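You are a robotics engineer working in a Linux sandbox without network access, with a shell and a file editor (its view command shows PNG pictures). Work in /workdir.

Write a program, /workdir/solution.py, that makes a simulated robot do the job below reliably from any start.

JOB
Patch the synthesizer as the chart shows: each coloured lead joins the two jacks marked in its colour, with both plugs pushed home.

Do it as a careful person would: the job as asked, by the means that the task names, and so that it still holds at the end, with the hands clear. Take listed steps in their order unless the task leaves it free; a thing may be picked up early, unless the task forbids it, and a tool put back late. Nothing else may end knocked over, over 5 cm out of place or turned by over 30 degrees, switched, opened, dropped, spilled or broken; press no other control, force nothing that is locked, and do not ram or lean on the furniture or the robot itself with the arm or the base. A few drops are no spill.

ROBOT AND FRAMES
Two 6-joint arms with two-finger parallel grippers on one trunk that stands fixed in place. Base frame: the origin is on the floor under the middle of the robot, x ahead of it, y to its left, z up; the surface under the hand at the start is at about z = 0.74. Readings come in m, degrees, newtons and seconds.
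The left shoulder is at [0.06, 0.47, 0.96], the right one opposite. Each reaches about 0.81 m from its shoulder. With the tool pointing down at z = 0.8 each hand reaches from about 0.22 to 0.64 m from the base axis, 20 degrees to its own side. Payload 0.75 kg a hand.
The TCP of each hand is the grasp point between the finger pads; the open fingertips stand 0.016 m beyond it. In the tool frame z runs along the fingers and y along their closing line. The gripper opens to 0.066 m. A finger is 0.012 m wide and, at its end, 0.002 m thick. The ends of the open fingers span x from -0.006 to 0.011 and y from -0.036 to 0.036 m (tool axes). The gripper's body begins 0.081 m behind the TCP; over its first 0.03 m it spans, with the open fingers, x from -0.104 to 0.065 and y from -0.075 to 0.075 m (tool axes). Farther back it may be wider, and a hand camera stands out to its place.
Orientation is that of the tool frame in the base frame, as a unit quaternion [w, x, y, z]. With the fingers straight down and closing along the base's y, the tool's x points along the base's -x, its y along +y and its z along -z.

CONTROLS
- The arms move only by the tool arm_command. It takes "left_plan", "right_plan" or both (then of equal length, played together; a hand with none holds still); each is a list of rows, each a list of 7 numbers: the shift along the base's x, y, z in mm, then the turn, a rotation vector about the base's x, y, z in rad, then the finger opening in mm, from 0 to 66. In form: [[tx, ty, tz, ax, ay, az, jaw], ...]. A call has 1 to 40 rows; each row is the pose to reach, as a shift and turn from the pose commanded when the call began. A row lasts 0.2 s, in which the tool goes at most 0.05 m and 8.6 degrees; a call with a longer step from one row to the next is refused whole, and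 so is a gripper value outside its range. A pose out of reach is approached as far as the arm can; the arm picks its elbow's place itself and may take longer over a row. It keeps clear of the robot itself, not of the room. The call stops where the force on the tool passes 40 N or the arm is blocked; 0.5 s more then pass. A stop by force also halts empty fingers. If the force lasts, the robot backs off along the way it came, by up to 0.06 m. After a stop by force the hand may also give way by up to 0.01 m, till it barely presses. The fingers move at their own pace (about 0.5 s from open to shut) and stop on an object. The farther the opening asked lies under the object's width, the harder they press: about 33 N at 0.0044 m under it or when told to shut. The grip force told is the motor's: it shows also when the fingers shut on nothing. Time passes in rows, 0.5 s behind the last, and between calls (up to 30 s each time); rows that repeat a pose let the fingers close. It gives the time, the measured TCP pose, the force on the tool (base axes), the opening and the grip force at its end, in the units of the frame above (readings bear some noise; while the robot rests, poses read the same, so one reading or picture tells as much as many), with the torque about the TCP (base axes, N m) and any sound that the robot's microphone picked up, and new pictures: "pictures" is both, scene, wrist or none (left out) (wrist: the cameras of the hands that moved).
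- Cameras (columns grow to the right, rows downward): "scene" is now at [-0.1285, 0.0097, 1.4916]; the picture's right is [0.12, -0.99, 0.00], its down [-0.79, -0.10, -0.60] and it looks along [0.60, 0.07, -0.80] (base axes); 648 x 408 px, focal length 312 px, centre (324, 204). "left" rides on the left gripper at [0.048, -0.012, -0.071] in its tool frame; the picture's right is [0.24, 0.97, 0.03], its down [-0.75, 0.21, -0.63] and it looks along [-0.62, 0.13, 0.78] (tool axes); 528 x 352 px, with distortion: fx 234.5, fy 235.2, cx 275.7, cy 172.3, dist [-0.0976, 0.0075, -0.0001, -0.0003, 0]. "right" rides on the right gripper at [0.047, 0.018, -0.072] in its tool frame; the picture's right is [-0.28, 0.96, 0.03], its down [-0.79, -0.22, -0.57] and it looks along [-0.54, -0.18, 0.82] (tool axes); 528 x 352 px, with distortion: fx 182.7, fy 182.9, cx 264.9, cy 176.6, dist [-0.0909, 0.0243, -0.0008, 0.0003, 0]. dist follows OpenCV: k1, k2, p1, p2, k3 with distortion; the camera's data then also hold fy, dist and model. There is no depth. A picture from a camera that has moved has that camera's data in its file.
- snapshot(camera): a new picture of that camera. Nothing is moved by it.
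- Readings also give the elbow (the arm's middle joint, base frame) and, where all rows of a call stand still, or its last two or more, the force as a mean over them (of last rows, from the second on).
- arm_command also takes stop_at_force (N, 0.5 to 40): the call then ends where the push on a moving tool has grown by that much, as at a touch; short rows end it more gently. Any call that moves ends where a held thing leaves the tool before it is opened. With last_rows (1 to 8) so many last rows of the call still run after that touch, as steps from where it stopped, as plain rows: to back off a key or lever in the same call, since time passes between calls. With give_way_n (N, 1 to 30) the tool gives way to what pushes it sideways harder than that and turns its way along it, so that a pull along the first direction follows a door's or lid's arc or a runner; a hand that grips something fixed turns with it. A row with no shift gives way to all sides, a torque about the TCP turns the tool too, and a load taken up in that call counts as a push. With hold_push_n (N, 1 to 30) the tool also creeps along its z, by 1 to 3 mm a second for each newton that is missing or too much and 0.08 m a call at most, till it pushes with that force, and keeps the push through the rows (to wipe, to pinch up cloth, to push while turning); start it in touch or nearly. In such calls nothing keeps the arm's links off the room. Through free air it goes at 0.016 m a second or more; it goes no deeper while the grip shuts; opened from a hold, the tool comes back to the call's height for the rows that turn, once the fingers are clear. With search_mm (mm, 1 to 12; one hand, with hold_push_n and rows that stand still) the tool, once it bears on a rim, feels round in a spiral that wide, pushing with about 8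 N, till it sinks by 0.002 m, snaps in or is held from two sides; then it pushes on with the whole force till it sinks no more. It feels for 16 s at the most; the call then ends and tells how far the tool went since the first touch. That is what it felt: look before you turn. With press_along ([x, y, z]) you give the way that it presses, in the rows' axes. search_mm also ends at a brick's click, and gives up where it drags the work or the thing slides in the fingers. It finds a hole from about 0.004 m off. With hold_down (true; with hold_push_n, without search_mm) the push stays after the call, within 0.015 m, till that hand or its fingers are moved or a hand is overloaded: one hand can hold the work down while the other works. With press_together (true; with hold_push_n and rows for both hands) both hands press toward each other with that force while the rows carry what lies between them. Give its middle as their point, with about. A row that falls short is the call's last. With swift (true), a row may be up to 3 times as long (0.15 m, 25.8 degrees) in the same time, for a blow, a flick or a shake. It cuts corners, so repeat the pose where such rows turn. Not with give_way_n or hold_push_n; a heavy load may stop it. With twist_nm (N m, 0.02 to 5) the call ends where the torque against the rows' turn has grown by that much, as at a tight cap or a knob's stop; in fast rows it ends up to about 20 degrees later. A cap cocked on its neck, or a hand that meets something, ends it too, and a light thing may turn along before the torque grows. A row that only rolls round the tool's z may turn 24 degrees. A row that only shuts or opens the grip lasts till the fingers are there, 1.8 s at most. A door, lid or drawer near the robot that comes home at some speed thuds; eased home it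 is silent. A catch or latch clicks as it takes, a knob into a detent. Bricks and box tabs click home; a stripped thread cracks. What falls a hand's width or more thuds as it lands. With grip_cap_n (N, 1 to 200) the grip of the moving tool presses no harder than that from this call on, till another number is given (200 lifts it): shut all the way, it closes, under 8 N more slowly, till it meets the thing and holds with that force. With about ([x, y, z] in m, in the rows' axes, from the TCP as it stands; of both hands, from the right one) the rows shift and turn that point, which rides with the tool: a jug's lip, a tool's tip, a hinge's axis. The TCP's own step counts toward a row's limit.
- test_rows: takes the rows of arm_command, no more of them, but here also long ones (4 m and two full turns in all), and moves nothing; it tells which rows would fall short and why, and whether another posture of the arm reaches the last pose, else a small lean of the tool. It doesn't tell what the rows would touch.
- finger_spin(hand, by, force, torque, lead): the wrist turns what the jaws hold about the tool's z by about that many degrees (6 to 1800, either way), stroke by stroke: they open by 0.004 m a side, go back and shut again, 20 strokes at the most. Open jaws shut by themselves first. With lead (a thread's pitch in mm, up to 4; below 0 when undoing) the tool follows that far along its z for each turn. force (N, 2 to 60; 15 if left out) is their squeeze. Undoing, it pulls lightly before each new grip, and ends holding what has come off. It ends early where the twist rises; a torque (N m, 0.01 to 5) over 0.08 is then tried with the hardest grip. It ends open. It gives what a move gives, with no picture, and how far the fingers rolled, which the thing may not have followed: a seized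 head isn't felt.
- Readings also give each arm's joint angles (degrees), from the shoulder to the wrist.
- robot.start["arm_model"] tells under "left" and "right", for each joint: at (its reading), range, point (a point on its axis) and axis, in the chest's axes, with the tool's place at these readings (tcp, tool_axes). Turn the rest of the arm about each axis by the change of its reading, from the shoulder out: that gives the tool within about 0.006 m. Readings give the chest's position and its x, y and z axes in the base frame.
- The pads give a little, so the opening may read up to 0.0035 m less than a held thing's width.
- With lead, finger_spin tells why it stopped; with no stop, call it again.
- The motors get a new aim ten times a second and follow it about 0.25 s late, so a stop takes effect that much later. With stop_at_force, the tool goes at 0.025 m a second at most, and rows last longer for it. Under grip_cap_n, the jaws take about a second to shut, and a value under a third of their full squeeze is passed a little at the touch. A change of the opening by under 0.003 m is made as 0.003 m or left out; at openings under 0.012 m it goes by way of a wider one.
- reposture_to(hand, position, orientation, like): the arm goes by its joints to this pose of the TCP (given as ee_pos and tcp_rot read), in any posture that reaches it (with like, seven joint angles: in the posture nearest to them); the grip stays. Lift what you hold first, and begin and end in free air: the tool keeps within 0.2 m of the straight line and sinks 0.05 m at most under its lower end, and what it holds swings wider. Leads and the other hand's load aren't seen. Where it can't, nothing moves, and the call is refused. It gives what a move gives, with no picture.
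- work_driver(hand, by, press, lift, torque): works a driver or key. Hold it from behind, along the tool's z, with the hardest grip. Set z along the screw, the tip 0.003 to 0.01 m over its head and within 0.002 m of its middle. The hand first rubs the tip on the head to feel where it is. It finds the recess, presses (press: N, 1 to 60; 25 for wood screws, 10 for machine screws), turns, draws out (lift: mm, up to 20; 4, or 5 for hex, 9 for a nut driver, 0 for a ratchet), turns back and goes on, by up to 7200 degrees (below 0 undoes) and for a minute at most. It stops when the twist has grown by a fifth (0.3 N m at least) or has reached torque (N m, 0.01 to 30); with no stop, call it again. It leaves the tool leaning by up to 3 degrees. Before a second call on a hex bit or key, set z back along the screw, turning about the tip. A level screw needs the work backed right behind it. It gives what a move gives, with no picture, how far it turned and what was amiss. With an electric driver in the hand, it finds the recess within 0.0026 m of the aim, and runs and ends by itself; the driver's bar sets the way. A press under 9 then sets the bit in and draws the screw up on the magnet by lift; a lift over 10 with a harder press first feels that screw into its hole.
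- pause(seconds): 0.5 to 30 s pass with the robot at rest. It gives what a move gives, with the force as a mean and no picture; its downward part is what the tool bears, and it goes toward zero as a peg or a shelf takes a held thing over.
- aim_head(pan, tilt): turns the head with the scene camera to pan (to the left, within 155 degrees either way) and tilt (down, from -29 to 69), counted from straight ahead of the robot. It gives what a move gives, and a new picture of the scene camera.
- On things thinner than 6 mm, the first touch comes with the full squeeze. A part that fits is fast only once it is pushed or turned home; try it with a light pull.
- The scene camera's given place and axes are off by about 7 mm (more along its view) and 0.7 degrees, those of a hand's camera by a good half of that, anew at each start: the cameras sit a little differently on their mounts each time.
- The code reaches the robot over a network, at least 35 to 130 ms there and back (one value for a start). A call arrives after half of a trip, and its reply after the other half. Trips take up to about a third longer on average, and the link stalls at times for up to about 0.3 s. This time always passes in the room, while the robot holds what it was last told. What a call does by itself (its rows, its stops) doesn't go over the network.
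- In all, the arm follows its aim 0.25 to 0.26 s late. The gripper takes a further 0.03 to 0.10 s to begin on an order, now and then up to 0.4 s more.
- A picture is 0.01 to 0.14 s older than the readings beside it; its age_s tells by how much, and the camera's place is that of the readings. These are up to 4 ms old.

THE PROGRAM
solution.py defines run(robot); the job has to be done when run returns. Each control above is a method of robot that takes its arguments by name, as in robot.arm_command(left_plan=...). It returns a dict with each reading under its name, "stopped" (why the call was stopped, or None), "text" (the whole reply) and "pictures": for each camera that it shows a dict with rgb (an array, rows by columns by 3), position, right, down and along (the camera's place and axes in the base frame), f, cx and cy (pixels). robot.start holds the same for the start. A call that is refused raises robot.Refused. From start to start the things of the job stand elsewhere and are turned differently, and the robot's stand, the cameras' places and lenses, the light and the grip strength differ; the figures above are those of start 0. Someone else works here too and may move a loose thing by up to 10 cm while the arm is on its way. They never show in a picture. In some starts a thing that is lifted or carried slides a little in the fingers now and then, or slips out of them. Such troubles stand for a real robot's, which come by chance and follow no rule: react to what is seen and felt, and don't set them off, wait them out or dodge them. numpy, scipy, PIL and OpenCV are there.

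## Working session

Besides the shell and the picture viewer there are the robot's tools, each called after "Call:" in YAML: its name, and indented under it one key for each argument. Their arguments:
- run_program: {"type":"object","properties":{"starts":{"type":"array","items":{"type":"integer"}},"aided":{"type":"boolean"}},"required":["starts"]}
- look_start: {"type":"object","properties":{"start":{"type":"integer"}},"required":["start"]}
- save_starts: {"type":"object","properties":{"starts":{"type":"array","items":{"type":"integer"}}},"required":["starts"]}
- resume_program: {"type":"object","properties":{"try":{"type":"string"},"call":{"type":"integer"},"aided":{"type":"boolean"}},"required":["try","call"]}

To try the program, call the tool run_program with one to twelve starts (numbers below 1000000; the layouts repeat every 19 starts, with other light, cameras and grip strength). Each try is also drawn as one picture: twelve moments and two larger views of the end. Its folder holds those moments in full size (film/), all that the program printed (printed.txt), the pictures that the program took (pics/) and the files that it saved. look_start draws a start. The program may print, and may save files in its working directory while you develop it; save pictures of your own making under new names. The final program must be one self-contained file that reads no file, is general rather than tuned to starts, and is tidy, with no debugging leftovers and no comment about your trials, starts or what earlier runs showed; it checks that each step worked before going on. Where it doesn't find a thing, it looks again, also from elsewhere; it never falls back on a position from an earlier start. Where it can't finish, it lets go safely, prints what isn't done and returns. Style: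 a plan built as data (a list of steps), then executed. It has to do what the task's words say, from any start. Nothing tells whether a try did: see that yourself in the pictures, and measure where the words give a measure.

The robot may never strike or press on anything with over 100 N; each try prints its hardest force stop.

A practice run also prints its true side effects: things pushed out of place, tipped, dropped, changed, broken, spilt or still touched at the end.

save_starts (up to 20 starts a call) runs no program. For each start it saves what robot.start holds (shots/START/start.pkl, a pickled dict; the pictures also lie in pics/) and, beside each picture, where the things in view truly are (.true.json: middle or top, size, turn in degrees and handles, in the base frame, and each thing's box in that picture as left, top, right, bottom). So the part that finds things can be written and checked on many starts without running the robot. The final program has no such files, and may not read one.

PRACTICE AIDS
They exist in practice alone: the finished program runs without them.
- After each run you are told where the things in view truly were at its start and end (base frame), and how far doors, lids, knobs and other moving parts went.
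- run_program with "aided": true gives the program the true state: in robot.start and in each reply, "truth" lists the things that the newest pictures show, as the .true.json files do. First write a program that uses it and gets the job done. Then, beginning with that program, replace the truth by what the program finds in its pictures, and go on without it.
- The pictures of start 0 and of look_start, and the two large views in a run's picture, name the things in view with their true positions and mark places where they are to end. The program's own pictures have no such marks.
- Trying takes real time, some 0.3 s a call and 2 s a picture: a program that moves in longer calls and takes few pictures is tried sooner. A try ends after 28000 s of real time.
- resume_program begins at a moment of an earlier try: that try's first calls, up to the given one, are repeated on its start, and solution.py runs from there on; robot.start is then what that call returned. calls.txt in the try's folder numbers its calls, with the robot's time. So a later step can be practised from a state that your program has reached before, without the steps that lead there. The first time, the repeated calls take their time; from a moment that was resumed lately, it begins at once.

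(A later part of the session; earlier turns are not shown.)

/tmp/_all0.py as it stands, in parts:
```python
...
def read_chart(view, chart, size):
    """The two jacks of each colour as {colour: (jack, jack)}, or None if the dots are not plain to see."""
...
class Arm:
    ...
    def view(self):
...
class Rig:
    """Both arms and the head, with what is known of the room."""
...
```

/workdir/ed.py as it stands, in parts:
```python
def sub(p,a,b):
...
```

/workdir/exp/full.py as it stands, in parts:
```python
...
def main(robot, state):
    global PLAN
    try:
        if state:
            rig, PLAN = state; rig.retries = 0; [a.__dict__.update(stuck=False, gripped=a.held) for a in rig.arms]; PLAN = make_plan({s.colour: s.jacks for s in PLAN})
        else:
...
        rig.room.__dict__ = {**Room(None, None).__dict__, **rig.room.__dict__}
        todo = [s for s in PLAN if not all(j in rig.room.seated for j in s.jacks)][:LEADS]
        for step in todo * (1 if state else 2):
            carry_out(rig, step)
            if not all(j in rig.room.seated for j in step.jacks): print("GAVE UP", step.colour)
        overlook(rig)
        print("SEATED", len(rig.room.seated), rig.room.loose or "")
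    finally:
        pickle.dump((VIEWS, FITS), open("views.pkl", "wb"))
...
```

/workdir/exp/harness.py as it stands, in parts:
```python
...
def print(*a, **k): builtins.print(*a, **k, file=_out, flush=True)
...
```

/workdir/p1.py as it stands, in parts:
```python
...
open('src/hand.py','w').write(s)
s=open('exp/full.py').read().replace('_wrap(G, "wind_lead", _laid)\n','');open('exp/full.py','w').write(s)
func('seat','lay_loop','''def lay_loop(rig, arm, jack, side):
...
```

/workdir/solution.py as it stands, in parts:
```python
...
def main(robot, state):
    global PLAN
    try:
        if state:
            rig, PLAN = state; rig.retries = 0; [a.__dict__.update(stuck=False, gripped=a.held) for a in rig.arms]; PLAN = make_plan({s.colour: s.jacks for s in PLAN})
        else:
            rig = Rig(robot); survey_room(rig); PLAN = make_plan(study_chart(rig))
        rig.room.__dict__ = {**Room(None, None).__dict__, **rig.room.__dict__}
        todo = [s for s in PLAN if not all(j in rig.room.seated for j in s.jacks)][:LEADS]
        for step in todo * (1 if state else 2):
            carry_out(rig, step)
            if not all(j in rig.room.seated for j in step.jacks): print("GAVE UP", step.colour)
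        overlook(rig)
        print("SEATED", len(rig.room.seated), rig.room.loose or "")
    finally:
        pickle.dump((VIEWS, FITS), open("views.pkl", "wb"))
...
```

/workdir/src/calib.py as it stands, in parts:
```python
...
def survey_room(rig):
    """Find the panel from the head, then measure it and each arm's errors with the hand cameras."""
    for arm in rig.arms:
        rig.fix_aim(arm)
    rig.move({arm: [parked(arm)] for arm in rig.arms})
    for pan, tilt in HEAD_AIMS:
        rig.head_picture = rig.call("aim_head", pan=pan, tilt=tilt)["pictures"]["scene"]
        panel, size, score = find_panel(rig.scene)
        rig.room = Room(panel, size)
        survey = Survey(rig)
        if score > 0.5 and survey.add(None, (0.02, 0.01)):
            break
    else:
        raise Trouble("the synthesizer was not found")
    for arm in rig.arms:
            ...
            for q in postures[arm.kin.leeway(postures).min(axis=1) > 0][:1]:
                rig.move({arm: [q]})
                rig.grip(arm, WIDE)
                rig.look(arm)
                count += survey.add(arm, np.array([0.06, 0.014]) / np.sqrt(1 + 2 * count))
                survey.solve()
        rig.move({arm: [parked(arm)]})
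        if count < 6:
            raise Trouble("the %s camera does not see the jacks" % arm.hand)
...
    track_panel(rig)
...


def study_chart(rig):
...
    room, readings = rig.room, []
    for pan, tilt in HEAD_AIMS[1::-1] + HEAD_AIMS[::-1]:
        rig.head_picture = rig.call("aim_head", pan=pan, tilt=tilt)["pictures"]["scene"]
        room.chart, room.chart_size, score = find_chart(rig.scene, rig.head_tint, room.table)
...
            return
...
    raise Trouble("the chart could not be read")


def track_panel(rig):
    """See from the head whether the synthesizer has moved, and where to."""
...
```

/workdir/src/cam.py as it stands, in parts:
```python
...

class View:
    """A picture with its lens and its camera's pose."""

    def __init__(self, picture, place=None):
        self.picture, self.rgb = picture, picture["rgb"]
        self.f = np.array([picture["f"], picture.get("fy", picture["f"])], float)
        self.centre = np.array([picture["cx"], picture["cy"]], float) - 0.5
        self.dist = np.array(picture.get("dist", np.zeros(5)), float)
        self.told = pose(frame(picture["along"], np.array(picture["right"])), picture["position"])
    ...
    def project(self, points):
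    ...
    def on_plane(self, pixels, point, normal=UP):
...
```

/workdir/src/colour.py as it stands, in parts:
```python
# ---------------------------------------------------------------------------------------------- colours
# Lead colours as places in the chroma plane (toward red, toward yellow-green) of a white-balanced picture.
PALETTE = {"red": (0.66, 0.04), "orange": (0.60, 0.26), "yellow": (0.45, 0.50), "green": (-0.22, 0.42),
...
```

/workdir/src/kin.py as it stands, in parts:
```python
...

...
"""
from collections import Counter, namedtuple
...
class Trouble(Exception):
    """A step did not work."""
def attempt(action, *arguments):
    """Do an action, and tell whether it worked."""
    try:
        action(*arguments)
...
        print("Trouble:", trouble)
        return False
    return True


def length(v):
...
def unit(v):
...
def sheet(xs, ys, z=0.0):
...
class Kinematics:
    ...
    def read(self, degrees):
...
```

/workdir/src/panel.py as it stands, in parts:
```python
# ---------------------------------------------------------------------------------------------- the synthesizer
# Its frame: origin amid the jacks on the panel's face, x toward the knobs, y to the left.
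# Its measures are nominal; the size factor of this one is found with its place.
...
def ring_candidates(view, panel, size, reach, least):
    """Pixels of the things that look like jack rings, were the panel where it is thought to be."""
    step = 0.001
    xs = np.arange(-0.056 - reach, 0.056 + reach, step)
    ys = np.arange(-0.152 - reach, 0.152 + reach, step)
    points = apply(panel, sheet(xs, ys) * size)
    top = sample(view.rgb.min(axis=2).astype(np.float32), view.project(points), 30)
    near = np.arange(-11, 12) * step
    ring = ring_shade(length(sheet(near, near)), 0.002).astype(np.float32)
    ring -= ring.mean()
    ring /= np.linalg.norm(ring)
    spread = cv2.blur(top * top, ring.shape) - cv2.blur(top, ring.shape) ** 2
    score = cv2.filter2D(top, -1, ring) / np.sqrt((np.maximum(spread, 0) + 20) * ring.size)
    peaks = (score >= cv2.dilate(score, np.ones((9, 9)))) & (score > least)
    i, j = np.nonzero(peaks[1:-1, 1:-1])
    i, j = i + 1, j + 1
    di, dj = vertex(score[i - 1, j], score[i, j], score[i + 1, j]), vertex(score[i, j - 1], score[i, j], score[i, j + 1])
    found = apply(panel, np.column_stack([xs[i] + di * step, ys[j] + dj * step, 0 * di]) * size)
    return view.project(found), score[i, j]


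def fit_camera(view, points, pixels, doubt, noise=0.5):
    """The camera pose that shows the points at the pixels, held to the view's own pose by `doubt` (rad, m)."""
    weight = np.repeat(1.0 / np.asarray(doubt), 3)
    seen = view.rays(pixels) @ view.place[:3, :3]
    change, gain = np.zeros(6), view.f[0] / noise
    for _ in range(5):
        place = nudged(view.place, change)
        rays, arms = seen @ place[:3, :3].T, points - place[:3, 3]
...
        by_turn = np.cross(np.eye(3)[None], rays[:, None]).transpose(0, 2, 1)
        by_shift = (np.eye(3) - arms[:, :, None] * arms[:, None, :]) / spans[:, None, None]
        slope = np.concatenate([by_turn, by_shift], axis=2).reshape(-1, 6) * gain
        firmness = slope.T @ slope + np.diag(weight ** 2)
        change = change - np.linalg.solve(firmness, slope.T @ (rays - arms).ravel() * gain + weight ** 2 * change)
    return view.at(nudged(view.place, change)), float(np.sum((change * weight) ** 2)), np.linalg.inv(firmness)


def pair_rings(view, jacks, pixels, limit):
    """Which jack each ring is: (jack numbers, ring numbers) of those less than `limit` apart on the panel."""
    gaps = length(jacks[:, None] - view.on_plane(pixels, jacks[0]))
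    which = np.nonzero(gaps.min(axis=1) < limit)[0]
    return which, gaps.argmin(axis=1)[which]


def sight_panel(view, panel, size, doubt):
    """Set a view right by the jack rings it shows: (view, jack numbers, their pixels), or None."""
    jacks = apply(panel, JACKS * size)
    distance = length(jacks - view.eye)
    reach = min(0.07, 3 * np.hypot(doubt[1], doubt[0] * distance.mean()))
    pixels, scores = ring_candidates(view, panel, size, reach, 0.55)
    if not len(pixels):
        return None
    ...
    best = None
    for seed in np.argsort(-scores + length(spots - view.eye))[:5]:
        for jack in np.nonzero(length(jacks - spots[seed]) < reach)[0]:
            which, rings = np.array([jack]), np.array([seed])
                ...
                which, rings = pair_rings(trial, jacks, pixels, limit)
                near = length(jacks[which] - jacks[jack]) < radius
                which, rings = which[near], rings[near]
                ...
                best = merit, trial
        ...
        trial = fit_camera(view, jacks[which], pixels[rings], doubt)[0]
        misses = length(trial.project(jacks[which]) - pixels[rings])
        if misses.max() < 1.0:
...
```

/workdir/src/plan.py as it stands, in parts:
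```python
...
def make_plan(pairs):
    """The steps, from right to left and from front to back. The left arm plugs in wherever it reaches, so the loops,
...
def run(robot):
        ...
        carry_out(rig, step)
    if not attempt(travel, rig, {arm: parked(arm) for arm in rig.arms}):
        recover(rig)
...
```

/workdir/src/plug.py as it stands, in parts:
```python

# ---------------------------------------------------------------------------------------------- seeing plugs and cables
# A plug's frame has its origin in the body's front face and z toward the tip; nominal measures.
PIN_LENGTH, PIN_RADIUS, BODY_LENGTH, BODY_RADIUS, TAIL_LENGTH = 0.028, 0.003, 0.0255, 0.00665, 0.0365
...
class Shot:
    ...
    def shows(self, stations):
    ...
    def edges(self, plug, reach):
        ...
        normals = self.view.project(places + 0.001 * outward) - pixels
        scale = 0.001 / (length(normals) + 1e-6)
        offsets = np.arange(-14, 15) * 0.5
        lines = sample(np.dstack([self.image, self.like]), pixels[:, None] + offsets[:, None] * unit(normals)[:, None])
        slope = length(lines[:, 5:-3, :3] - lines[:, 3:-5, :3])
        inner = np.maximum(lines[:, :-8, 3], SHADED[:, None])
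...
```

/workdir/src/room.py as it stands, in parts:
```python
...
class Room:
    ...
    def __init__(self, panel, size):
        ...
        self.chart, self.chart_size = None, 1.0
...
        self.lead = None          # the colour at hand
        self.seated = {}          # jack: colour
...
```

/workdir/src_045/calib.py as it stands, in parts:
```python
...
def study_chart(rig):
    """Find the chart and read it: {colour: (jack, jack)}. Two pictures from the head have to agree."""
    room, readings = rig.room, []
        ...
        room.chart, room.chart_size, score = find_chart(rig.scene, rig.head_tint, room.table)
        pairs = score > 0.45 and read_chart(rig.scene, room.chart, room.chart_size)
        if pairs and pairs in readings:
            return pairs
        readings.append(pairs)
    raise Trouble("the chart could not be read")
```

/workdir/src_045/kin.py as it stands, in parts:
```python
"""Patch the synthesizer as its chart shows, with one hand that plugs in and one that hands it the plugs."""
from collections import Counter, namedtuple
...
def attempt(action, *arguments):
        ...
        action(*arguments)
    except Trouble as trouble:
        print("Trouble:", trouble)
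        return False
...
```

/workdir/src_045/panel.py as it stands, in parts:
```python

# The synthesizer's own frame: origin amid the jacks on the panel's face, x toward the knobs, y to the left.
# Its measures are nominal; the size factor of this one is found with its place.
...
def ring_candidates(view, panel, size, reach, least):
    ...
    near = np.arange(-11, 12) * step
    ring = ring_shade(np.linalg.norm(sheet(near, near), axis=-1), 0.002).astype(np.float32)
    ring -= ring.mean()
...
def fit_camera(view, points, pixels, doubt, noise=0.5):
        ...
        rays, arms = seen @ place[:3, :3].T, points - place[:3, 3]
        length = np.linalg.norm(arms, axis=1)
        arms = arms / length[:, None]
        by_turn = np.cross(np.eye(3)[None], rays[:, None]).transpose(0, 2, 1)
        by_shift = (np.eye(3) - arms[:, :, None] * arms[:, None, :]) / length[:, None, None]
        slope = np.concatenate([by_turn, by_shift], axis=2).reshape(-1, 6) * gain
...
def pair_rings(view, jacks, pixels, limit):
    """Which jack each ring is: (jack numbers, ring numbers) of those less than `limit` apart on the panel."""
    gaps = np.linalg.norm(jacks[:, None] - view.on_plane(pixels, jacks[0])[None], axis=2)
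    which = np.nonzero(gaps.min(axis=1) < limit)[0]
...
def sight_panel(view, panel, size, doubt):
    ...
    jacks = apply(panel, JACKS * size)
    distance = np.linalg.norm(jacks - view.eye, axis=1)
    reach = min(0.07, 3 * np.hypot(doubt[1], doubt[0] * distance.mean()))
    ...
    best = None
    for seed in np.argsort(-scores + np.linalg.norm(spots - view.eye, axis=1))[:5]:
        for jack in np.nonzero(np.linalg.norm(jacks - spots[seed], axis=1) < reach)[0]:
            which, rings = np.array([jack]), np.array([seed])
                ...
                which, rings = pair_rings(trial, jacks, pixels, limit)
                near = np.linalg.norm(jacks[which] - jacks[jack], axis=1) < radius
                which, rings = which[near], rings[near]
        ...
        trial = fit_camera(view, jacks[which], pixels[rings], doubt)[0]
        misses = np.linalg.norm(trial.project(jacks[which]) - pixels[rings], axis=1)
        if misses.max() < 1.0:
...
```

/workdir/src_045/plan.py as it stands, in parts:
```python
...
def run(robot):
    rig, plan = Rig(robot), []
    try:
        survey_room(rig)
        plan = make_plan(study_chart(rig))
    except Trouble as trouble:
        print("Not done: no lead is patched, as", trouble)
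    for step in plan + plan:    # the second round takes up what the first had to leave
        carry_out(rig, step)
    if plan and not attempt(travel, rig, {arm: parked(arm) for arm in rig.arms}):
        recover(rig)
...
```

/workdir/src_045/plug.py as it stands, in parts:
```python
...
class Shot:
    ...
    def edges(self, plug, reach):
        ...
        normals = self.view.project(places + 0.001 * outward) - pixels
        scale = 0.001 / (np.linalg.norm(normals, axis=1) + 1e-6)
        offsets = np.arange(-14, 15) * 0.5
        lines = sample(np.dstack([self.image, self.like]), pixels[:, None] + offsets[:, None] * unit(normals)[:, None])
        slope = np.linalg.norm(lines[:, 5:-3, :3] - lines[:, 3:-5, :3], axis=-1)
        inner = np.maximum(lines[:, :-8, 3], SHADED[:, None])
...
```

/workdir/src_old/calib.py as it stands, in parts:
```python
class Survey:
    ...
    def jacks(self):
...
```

```bash
cd /workdir && sed -n '1,/^def follow/p' src/room.py; sed -n '/^def trace_cable/,$p' src/plug.py; awk 'length>130' src/*.py | wc -l; awk 'length>140' src/*.py | wc -l; awk 'length>120' src/*.py | wc -l
```

```text
# ---------------------------------------------------------------------------------------------- keeping clear

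def finger_balls():
    """Balls that fill a shut finger: x, y, z, radius."""
    balls = []
    for back in (0.001, 0.005, 0.011, 0.019, 0.03, 0.044, 0.06):
        radius = 0.001 + 0.125 * back
        for x in np.linspace(-0.002 - 0.535 * back + radius, 0.008 + 0.293 * back - radius, 3):
            balls.append((x, 0.25 * back, 0.016 - back, radius))
    return np.array(balls)


FINGER = finger_balls()
ROUGH_FINGER = np.array([(3, 2, 8, 8), (0, 7, -12, 16), (-4, 14, -45, 28)]) / 1000
HAND = np.array([(49, 0, -72, 22), (30, 0, -95, 20), (-45, 0, -108, 24), (-82, 0, -107, 29), (0, 0, -135, 35),
                 (0, 0, -170, 32)] + [(0, y, -100, 27) for y in (-54, -18, 18, 54)]) / 1000
CROSSBAR = -0.115 * UP
PLUG_BALLS = np.array([(0, 0, -19, 6.6), (0, 0, -6, 6.6), (0, 0, 11, 3), (0, 0, 25, 3)]) / 1000
PLATFORM_EDGE, PLATFORM_TOP, WALLS = 0.20, 0.835, 0.66
CABLE_BEND, LOOP_HEIGHT = 0.022, 0.1
LEGS = (0.131, 0.161)    # free cable between a hand that holds its middle and the first plug, and the second
UNBEARABLE = 60          # the cost of a posture at which it is not taken


def arm_balls(arm, q, jaw, rough):
    """Centres, radii and wished clearances of balls that fill an arm from the elbow on; if rough, with its plug."""
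    elbow, wrist, tool = arm.kin.chain(q)
    finger, hand = (ROUGH_FINGER if rough else FINGER) + [0, jaw / 2000, 0, 0], HAND.copy()
    hand[:2, 1] = arm.mount[1, 3]
    local = np.vstack([finger, finger * [1, -1, 1, 1], hand])
    if rough and arm.hold:
        local = np.vstack([local, np.column_stack([apply(arm.held, PLUG_BALLS[:, :3]), PLUG_BALLS[:, 3]])])
    forearm = wrist[:, None] + np.linspace(0, 0.8, 5)[:, None] * (elbow - wrist)[:, None]
    wished = np.clip(0.0025 - 0.11 * local[:, 2], 0.001, 0.015)
    return np.hstack([apply(tool, local[:, :3]), forearm]), np.r_[local[:, 3], [0.038] * 5], np.r_[wished, [0.015] * 5]


def hanging(plug, size):
    """Points along a lead that hangs from a plug; the last two are the other plug's front face and tip."""
    tail = -plug[..., :3, 2]
    along = np.r_[0.02, 0.045, 0.07, 0.1, 0.14, 0.18, 0.22, 0.26, CABLE_LENGTH + np.cumsum([0, TAIL_LENGTH, PIN_LENGTH]) * size]
    first = np.arccos(np.clip(-tail[..., 2:], -1, 1))
    angle = 4 * np.arctan(np.tan(first / 4) * np.exp(-along / CABLE_BEND))
    out = 2 * CABLE_BEND * (np.sin(first / 2) - np.sin(angle / 2))
    drop = along - 2 * CABLE_BEND * (np.cos(angle / 2) - np.cos(first / 2))
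    return (apply(plug, -UP * TAIL_LENGTH * size)[..., None, :]
            + out[..., None] * unit(tail * LEVEL)[..., None, :] - drop[..., None] * UP)


def slack(first, last, cable=CABLE_LENGTH):
    """How much of a length of cable is to spare between two poses that it leaves against their z."""
    chord = last[..., :3, 3] - first[..., :3, 3]
    bends = sum(1 - np.sqrt(0.501 - 0.5 * dot(unit(chord), axis)) for axis in (first[..., :3, 2], -last[..., :3, 2]))
    return cable - length(chord) - 2 * CABLE_BEND * bends


def leg_slacks(tails, middle):
    """The same for the stretches from the plugs' tails to the cable's middle."""
    return [slack(*leg) for leg in zip(tails, (middle @ pose(about(X, np.pi)), middle), LEGS)]


def spanning(*tails):
    """Points between which the cable runs from one plug's tail to the other's: taut, and sagging."""
    share = np.linspace(0.1, 0.9, 7)[:, None]
    first, last = (apply(tail, -UP * CABLE_BEND)[..., None, :] for tail in tails)
    taut = first + share * (last - first)
    return np.hstack([taut, taut - UP * share * (1 - share) * np.sqrt(np.maximum(slack(*tails), 0))[:, None, None]])


def least_share(points, radii, wished, others, other_radii, other_wished):
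    """The least clearance between two sets of balls, as a share of the wished one."""
    squares = dot(points, points)[..., None] + dot(others, others)[:, None] - 2 * points @ others.swapaxes(1, 2)
    return ((np.sqrt(np.abs(squares)) - np.add.outer(radii, other_radii)) / np.add.outer(wished, other_wished)).min(axis=(1, 2))


def nearness(share):
    """The cost of a clearance that is this share of the wished one."""
    return 4 * np.clip(1 - share, 0, 1) ** 2 + 25 * np.log1p(np.maximum(0.3 - share, 0))


def from_nearest(points, places):
    """Level distance from points to the nearest of some places."""
    if not len(places):
        return np.ones(points.shape[:-1])
    places, points = np.array(places)[:, :2], points[..., :2]
    return np.sqrt(np.abs(dot(points, points) + (dot(places, places) - 2 * points @ places.T).min(axis=-1)))


class Room:
    """The synthesizer with the plugs in it, the chart and the table."""

    def __init__(self, panel, size):
        self.panel, self.size = panel, size
        self.chart, self.chart_size = None, 1.0
        self.lead = None          # the colour at hand
        self.seated = {}          # jack: colour
        self.loose = set()        # jacks whose plugs did not snap home
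        self.tries = Counter()    # jack: failed tries
        self.loops = []           # places in the panel's frame over which cables were laid

    @property
    def ends(self):
        """The jacks that hold the lead at hand."""
        return [jack for jack, colour in self.seated.items() if colour == self.lead]

    @property
    def anchor(self):
        """The jack that holds one end of the lead at hand, while its other end is still out."""
        return self.ends[0] if len(self.ends) == 1 else None

    @property
    def table(self):
        return self.panel[2, 3] - CASE_HEIGHT * self.size

    @property
    def jacks(self):
        return apply(self.panel, JACKS * self.size)

    def home(self, jack, forward=0.0):
        """The pose of a plug that is pushed home."""
        return pose(leaning(forward, 0), self.jacks[jack])

    def tail(self, plug):
        return plug @ pose(position=-UP * TAIL_LENGTH * self.size)

    def chart_gap(self, points):
        return box_gap(apply(inverse(self.chart), points) / self.chart_size, [0, -CHART_SIDE, -0.1], [CHART_HEIGHT, CHART_SIDE, 0])

    def gap(self, points):
        """Distance from points to the nearest hard thing but the table."""
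        local = apply(inverse(self.panel), points) / self.size
        case = box_gap(local, [CASE_FRONT, -CASE_SIDE, -1], [CASE_BACK, CASE_SIDE, 0])
        knobs = box_gap(local, KNOBS[-1] - [0.01, 0.01, 1], KNOBS[0] + [0.01, 0.01, 0.02])
        plugs = box_gap(np.stack([from_nearest(local, JACKS[list(self.seated)]), local[..., 2]], -1), -1, [BODY_RADIUS, 0.03])
        chart, platform = self.chart_gap(points), box_gap(points[..., ::2], -1, [PLATFORM_EDGE, PLATFORM_TOP])
        return np.min([self.size * np.min([case, knobs, plugs], axis=0), chart, platform, WALLS - np.abs(points[..., 1])], axis=0)

    def loop_gap(self, points):
        """Distance from points to the space that the cables of the seated plugs may fill; a hand in it may get hooked."""
        local = apply(inverse(self.panel), points)
        return np.maximum(from_nearest(local, [*JACKS[list(self.seated)] * self.size, *self.loops]) - 0.045, local[..., 2] - LOOP_HEIGHT)

    def shows_table(self, eye, points, panel_too):
        """Which points on the table are not hidden from an eye by the chart (or the synthesizer)."""
        def crossing(plane, size):
            start, ends = apply(inverse(plane), eye), apply(inverse(plane), points)
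            return (start + (ends - start) * start[2] / (start[2] - ends[..., 2:]))[..., :2] / size

        clear = box_gap(crossing(self.chart, self.chart_size), [0, -CHART_SIDE], [CHART_HEIGHT, CHART_SIDE]) > 0.003
        case = box_gap(crossing(self.panel, self.size), [CASE_FRONT - 0.03, -CASE_SIDE], [CASE_BACK, CASE_SIDE]) < 0
        return clear & ~(case & panel_too)


def arm_crowding(room, arm, q, jaw, wary=0.0, wading=0.014):
    """How near rows of joint angles bring an arm to its limits and to things. `wary` (m) wishes more room;
    `wading` (m) is how deep it may go into the loops at little cost."""
    points, radii, wished = arm_balls(arm, q, jaw, wary)
    gaps = np.minimum(room.gap(points), points[..., 2] - room.table) - radii
    bulk = radii > (0.015 if jaw > 30 else 0.019)
    return (arm.kin.strain(q) + nearness((gaps / (wished + wary)).min(axis=1)) + excess(-gaps.min(axis=1), 0.005, 0.002)
            + excess((radii[bulk] - room.loop_gap(points[:, bulk])).max(axis=1), -wary / 2, wading))


def crowding(rig, postures, jaws=None, wary=0.0, fixed=None):
    """The same for postures {arm: joint angles}, with the lead and with the other arm, which stays (or is at `fixed`)."""
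    room, cost, shapes, tools = rig.room, 0.0, {}, {}
    for arm in rig.arms:
        q = np.atleast_2d(postures.get(arm, arm.q if fixed is None else fixed))
        jaw = (jaws or {}).get(arm, max(arm.jaw, arm.opening * 1000))
        points, radii, wished = arm_balls(arm, q, jaw, wary)
        shapes[arm], tools[arm] = (points, radii, wished + 0.001 + wary / 2), arm.kin.forward(q)
        if arm in postures:
            cost = cost + arm_crowding(room, arm, q, jaw, wary)
    if np.min(length(shapes[rig.arms[0]][0][:, 0] - shapes[rig.arms[1]][0][:, 0])) < 0.45:
        cost = cost + nearness(least_share(*shapes[rig.arms[0]], *shapes[rig.arms[1]]))
    plugs = {arm: tools[arm] @ arm.held for arm in rig.arms if arm.hold}
    middles = [plugs.pop(arm) for arm in rig.arms if arm.hold is BY_CABLE]
    tails = [room.tail(plug) for plug in [*map(room.home, room.ends), *plugs.values()]][:2]
    if middles:
        return cost + sum(excess(-spare, -0.02, 0.008) for spare in leg_slacks(tails, middles[0]))
    if plugs and len(tails) > 1:
        cable = spanning(*tails)
        snag = sum(excess(-length(cable - apply(tools[arm], arm.mount[:3, 3])[:, None]).min(axis=1), -0.075, 0.015) for arm in rig.arms)
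        return cost + 6 * np.log1p(snag / 6) + excess(-slack(*tails), -0.025, 0.015)
    for arm, plug in plugs.items():
        lead = hanging(plug, room.size)
        lead[..., 2] = np.maximum(lead[..., 2], room.table)
        gaps, cable = np.minimum(room.gap(lead), room.loop_gap(lead)).min(axis=1), lead[:, :None if wary else -3]
        cost = cost + (arm in postures) * np.log1p(excess(-gaps, -0.02 - wary / 2, 0.012))
        cost = cost + 0.3 * nearness(least_share(cable, [CABLE_RADIUS], [0.008], *shapes[rig.other(arm)]))
    return cost


def follow(rig, paths, speed):
def trace_cable(shot, points, way):
    """Shift, tilt and bend a row of points along `way` until the shot shows the cable there."""
    modes, spread = np.linspace(-1, 1, len(points))[:, None] ** np.arange(3)[:, None, None] * way, [0.028, 0.008, 0.003]

    def cost(v):
        places = points + np.tensordot(v, modes, 1)
        across = unit(np.cross(np.gradient(places, axis=1), places - shot.view.eye))
        edges = np.array([shot.edginess(places + side * CABLE_RADIUS * across, across).mean(axis=1) for side in (-1, 1)])
        core = sample(shot.like, shot.view.project(places)).mean(axis=1)
        crispness = (edges.min(axis=0) + edges.mean(axis=0)) / 2
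        return 0.015 * length(v / spread) ** 2 - crispness - (core - crispness) * (0.2 if shot.by_edges else 0.6)

    values, least = minimise(cost, np.zeros(3), spread, 12000, 10)
    return points + np.tensordot(values, modes, 1), -least
29
4
97
```

```bash
cd /workdir && python - <<'E'
from ed import *
import re
bar='# '+'-'*94+' '
def head(mod,title,first):
    p=f'src/{mod}.py';s=open(p).read();assert s.startswith('\n\n'+first),(mod,s[:40])
    open(p,'w').write('\n\n'+bar+title+'\n'+('' if first.startswith('#') else '\n')+s[2:])
head('cam','pictures','class View');head('panel','the synthesizer','# The synth');head('colour','colours','# Lead colours');head('plug','seeing plugs and cables',"# A plug's frame")
sub('panel',"# The synthesizer's own frame:","# Its frame:")
sub('panel','''        length = np.linalg.norm(arms, axis=1)
        arms = arms / length[:, None]
''','''        spans, arms = length(arms), unit(arms)
''')
sub('panel','/ length[:, None, None]','/ spans[:, None, None]')
for a,b in (('np.linalg.norm(sheet(near, near), axis=-1)','length(sheet(near, near))'),('np.linalg.norm(jacks[:, None] - view.on_plane(pixels, jacks[0])[None], axis=2)','length(jacks[:, None] - view.on_plane(pixels, jacks[0]))'),
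  ('np.linalg.norm(jacks - view.eye, axis=1)','length(jacks - view.eye)'),('np.linalg.norm(spots - view.eye, axis=1)','length(spots - view.eye)'),('np.linalg.norm(jacks - spots[seed], axis=1)','length(jacks - spots[seed])'),
  ('np.linalg.norm(jacks[which] - jacks[jack], axis=1)','length(jacks[which] - jacks[jack])'),('np.linalg.norm(trial.project(jacks[which]) - pixels[rings], axis=1)','length(trial.project(jacks[which]) - pixels[rings])')): sub('panel',a,b)
sub('plug','np.linalg.norm(normals, axis=1)','length(normals)');sub('plug','np.linalg.norm(lines[:, 5:-3, :3] - lines[:, 3:-5, :3], axis=-1)','length(lines[:, 5:-3, :3] - lines[:, 3:-5, :3])')
sub('kin','''"""Patch the synthesizer as its chart shows, with one hand that plugs in and one that hands it the plugs."""''',
'''"""Patch the synthesizer as its chart shows.

The robot measures the panel, and its own errors, by the jacks and reads the chart. That gives the plan: one step for
each lead. In a step one hand, the worker, plugs in. The other, the helper, hands it the plugs by their pins, keeps the
cable off the jack, and lays the finished loop clear of the jacks that are still needed.
"""''')
sub('kin','''    except Trouble as trouble:
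        print("Trouble:", trouble)''','''    except (Trouble, ValueError) as trouble:    # the latter from a fit that has nothing to go by
        print("Trouble:", trouble)''')
sub('calib','''            raise Trouble("the %s camera does not see the jacks" % arm.hand)
''','''            raise Trouble("the %s camera does not see the jacks" % arm.hand)
    measured = rig.room.jacks
    track_panel(rig)
    if length(rig.room.jacks - measured).max() > 0.005:
        raise Trouble("the synthesizer has moved while it was measured")
''')
sub('calib','''    """Find the chart and read it: {colour: (jack, jack)}. Two pictures from the head have to agree."""''','''    """Find the chart and read it. Two pictures from the head have to agree."""''')
sub('calib','''        pairs = score > 0.45 and read_chart(rig.scene, room.chart, room.chart_size)
        if pairs and pairs in readings:
            return pairs
        readings.append(pairs)
''','''        room.pairs = read_chart(rig.scene, room.chart, room.chart_size) if score > 0.45 else None
        if room.pairs and room.pairs in readings:
            return
        readings.append(room.pairs)
''')
sub('room','''        self.lead = None  ''','''        self.pairs = None         # colour: its two jacks, as the chart shows them
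        self.lead = None  ''')
sub('plan','''    rig, plan = Rig(robot), []
    try:
        survey_room(rig)
        plan = make_plan(study_chart(rig))
    except Trouble as trouble:
        print("Not done: no lead is patched, as", trouble)
''','''    rig = Rig(robot)
    if not any(attempt(survey_room, rig) and attempt(study_chart, rig) for _ in range(3)):
        print("Not done: no lead is patched")
        return
    plan = make_plan(rig.room.pairs)
''')
sub('plan','if plan and not attempt(travel','if not attempt(travel')
# track_panel and overlook belong with the survey
s=open('src/pick.py').read();m=re.search(r'def track_panel.*?(?=def thick_spots)',s,re.S)
open('src/pick.py','w').write(s.replace(m.group(0),''));open('src/calib.py','a').write('\n\n'+m.group(0).rstrip()+'\n')
p='exp/full.py';s=open(p).read()
s=s.replace("rig = Rig(robot); survey_room(rig); PLAN = make_plan(study_chart(rig))","rig = Rig(robot); assert any(attempt(survey_room, rig) and attempt(study_chart, rig) for _ in range(3)); PLAN = make_plan(rig.room.pairs)")
open(p,'w').write(s)
E
awk 'length>135 {print FILENAME": "$0}' src/*.py | cut -c1-190; W=140 ./sg.sh 45_131 245 258 'opt \|mv '; W=140 ./sg.sh 45_131 409 422 'opt \|mv '| grep held;  W=140 ./sg.sh 45_126 684 714 'opt \|mv '; W=140 ./sg.sh 45_98 250 263 'opt \|mv ' | grep held
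```

```text
src/arm.py:         reply = self.call("arm_command", swift=bool(np.any((length(steps[..., :3]) > 48) | (length(steps[..., 3:6]) > 0.145))), **plans)
src/hand.py:         oddness = 0.15 * length(guess[:3, 2] - guesses[0, :3, 2]) + excess(length(apply(inverse(guess), plug[:3, 3]) / spread[2:]), 1.5, 4.5)
src/hand.py:     values = feasible(rig, cost, [[*place, *lean, -giver.side * a, giver.side * (2.1 - a), slant] for lean in leans for a in (0.6, 1.4)],
src/hand.py:                 + ill_hung(rig.room, helper, upright(v)) + excess(-droop(rig.room, upright(v)), -0.15, 0.1) + 4 * dot(v[:, 3:5], v[:, 3:5]))
src/hand.py:                 + dot(v[:, 3:5], v[:, 3:5]) + ((v[:, 7] - PIN_SLANT) / BY_CABLE.freedom) ** 2 + ((v[:, 2] - foot[2] - 0.17) / 0.03) ** 2)
src/hand.py:     values = feasible(rig, cost, [*(foot + [-0.12, 0.08 * worker.side, 0.17]), 0, 0.4, -0.8 * worker.side, 0.8 * worker.side, PIN_SLANT],
src/pick.py:                 scores = [shot.merits(plug[None, :3, 3], plug[None, :3, 2], strict=True) + 0.2 * min(shot.trailing(plug), 0) for shot in shots]
src/pick.py:         return grasp(plug @ pose(about(Z, roll) @ about(X, twist), pivot + vector(0, 0, along)) @ pose(position=-pivot), hold, slant, short)
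src/pick.py:     arm.jaw = min(np.linspace(jaw + 4, hold.jaw + 6, 5), key=lambda wide: crowding(rig, {arm: approach}, {arm: wide}).max() - 0.1 * wide)
src/room.py:         return np.maximum(from_nearest(local, [*JACKS[list(self.seated)] * self.size, *self.loops]) - 0.045, local[..., 2] - LOOP_HEIGHT)
src/room.py:         snag = sum(excess(-length(cable - apply(tools[arm], arm.mount[:3, 3])[:, None]).min(axis=1), -0.075, 0.015) for arm in rig.arms)
src/seat.py:                 + sum(excess(spare, 0.02, 0.03) for spare in leg_slacks(tails, middles)) + 6 * cover(room.ends, local / room.size, later)
src/seat.py:     values = feasible(rig, cost, [[*centre + [-0.09, 0.04 * helper.side, 0.07], 0.9 * helper.side * np.sin(a), 0.9 * np.cos(a), -helper.side * a]
src/seat.py:                 + excess(-droop(room, upright(v)), -0.2, 0.15) + (length(v[:, :3] - place) / 0.04) ** 2 + (length(v[:, 3:5] - lean) / play) ** 2)
== 45_131
245 grip r 0 4.8 F -2 -6 2
245 closed held -15.2 0.0 3.2 phi 70.9
245 PLUG_IN left pink 6
246 rings track_panel 13
251 fit see_own 0.66 d 1.6 -0.4 3.4 tilt 0.0 0.2
251 held firm 10.4 -0.4 22.9 lat 0.2 slid 3.7 0.66
251 aim held 7.2 0.0 21.0 phi 30.3 fix 0.0 0.0 0.0 tip 0.3 -1.5 43.2
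255 SHOW_PLUG left pink
257 fit see_slant 0.91 d 0.3 -3.8 1.7 tilt 1.8 0.0
258 fit see_own 0.72 d -0.6 0.2 0.3 tilt -0.0 -0.3
258 held see_slant 7.2 0.2 21.3 lat -0.3 slid 0.0 0.72
258 slant held 7.2 0.2 21.3 phi 32.1 0.91
Trouble: the pink plug does not find its jack
258 RECOVER
258 PLUG_IN left pink 6
409 closed held -17.6 0.0 3.2 phi 74.0
415 held firm 10.3 -0.5 24.9 lat -0.4 slid 2.9 0.85
415 aim held 7.7 0.1 23.5 phi 23.3 fix 0.0 0.0 0.0 tip 1.2 -0.8 41.5
422 held see_slant 7.4 -0.0 23.8 lat -0.8 slid 0.1 0.88
422 slant held 7.4 -0.0 23.8 phi 23.2 0.75
== 45_126
684 fit see_own 0.94 d 1.2 0.1 -1.6 tilt -0.0 -0.8
684 held see_slant 9.7 0.2 20.2 lat -0.8 slid 0.6 0.94
684 slant held 9.7 0.2 20.2 phi 27.6 1.24
684 CATCH_OTHER_END left teal
686 fit see_plug 0.97 d 34.4 6.5 4.8 tilt -0.1 -0.9
688 fit see_plug 1.32 0.75 d 0.4 -2.1 0.5 tilt 1.8 3.0
690 fit see_plug 1.39 1.32 0.87 d -0.6 0.1 -0.1 tilt 0.0 0.1
692 fit see_plug 1.37 d -0.4 0.0 -0.1 tilt -1.3 -0.1
694 fit see_plug 1.37 d -0.4 0.0 -0.1 tilt -1.2 -0.0
696 fit see_plug 1.37 d -0.4 -0.0 -0.1 tilt -1.3 -0.1
698 fit see_plug 1.37 d -0.4 0.0 -0.1 tilt -1.3 -0.0
698 swing 0.0 -0.4 -0.0 -0.1
700 grip r 0 5.1 F -2 -5 3
700 closed held -13.1 -0.0 -0.2 phi 64.6
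700 PLUG_IN left teal 13
701 rings track_panel 9
707 fit see_own 0.79 d 0.1 0.4 1.2 tilt 0.0 0.1
707 held firm 10.5 0.4 21.0 lat 0.1 slid 1.0 0.79
707 aim held 9.7 0.2 20.2 phi 27.6 fix 0.0 0.0 0.0 tip 0.5 -1.5 42.8
711 SHOW_PLUG left teal
713 fit see_slant 1.18 d 0.2 -2.9 1.9 tilt -0.2 0.0
714 fit see_own 0.98 d -1.4 0.4 1.6 tilt 0.0 -0.1
714 held see_slant 9.5 0.3 21.8 lat -0.1 slid 0.5 0.98
714 slant held 9.5 0.3 21.8 phi 27.5 1.18
Trouble: the teal plug does not find its jack
714 RECOVER
714 PLUG_IN left teal 13
250 closed held -16.7 -0.0 2.7 phi 74.5
256 held firm 10.9 0.3 22.7 lat -0.4 slid 0.9 0.77
256 aim held 9.9 0.0 22.7 phi 21.9 fix 0.0 0.0 0.0 tip 0.0 -0.2 42.6
263 held see_slant 10.7 -0.0 23.8 lat 0.2 slid 1.0 0.77
263 slant held 10.7 -0.0 23.8 phi 23.9 1.36
```

```bash
cd /workdir && python vw.py 4 z 45_131:251,415 45_126:707 45_98:256
```

```text
(no output)
```

View /workdir/v/a.png

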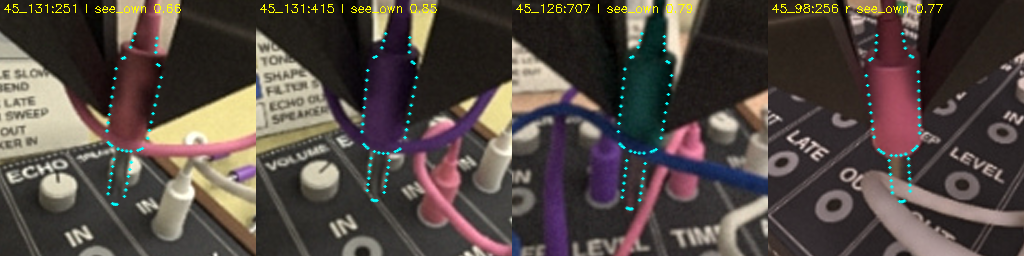

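```bash
cd /workdir && awk 'length>130 && length<=135 {print FILENAME": "$0}' src/*.py; grep -n -A1 "values = feasible(rig, cost, \[\[\*place, \*lean, -giver\|values = feasible(rig, cost, \[\*(foot" src/hand.py | cut -c1-150
```

```text
src/chart.py:         return -unit((seen - seen.mean(axis=1, keepdims=True)).reshape(len(values), -1)) @ unit((drawn - drawn.mean(axis=0)).ravel())
src/chart.py:     seen = np.column_stack([chroma(dots * 150), np.clip(5 * (dots.min(axis=1) - 0.88), 0, 0.6)])    # only white outshines the ground
src/hand.py:     """The cost of a lead's end hanging other than just clear of the loops, where it might fall off the table or is hard to catch."""
src/hand.py:                 + ((v[:, 7] - PIN_SLANT) / 0.3) ** 2 + 5 * dot(v[:, 3:5], v[:, 3:5]) + 0.5 * ill_placed(rig.room, helper, upright(v)))
src/hand.py:     plug, slant = plan_take(rig, helper, dangling(helper, hanging(worker.tool @ worker.held, rig.room.size)[-2]), BY_PIN, PIN_SLANT)
src/pick.py:         strength *= length(np.cross(unit(points - shot.view.eye), apply(room.home(room.anchor), BODY_MIDDLE) - shot.view.eye)) > 0.014
src/pick.py:                 + length((v - usual) / [0.45, 0.25, 0.03 if entry else 0.3, 0.003, 0.0015]) ** 2 + excess(np.abs(v[:, 2]), 0.4, 0.1))
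src/pick.py:         on_top = rig.scene.on_plane(rig.scene.project(spot), room.panel[:3, 3]) if number < len(spots) else spot + UP * CASE_HEIGHT
src/pick.py:     """Lift a loose plug of a lead: the working hand takes its body, the other hand its pin. If that keeps failing, move the lead."""
src/plan.py:     return [Step(colour, pairs[colour], [jack for other in order[i + 1:] for jack in pairs[other]]) for i, colour in enumerate(order)]
src/plug.py:             return sample(self.like, self.view.project(points[:, None] + self.size * stations[:, None] * axes[:, None])).mean(axis=1)
src/plug.py:         behind, beyond = sample(self.like, self.view.project(apply(plug, (BODY_MIDDLE + fans) * self.size))).max(axis=2).mean(axis=1)
src/room.py:         return box_gap(apply(inverse(self.chart), points) / self.chart_size, [0, -CHART_SIDE, -0.1], [CHART_HEIGHT, CHART_SIDE, 0])
src/room.py:             values = minimise(lambda v: along(v).mean(axis=1) + 0.075 / spread * dot(v, v), values, [spread] * len(values), 150, 7)[0]
src/seat.py:         return (arm_crowding(room, arm, arm.kin.solve(tool), 22, wading=0.05) + arm.kin.strain(arm.kin.solve(shifted(tool, UP * 0.1)))
121:    values = feasible(rig, cost, [[*place, *lean, -giver.side * a, giver.side * (2.1 - a), slant] for lean in leans for a in (0.6, 1.4)],
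122-                      [0.05, 0.06, 0.03, 0.2, 0.2, 0.4, 0.4, hold.freedom], 800, 14)
--
280:    values = feasible(rig, cost, [*(foot + [-0.12, 0.08 * worker.side, 0.17]), 0, 0.4, -0.8 * worker.side, 0.8 * worker.side, PIN_SLANT],
281-                      [0.05, 0.06, 0.03, 0.2, 0.2, 0.4, 0.4, 0.2], 600, 12)
```

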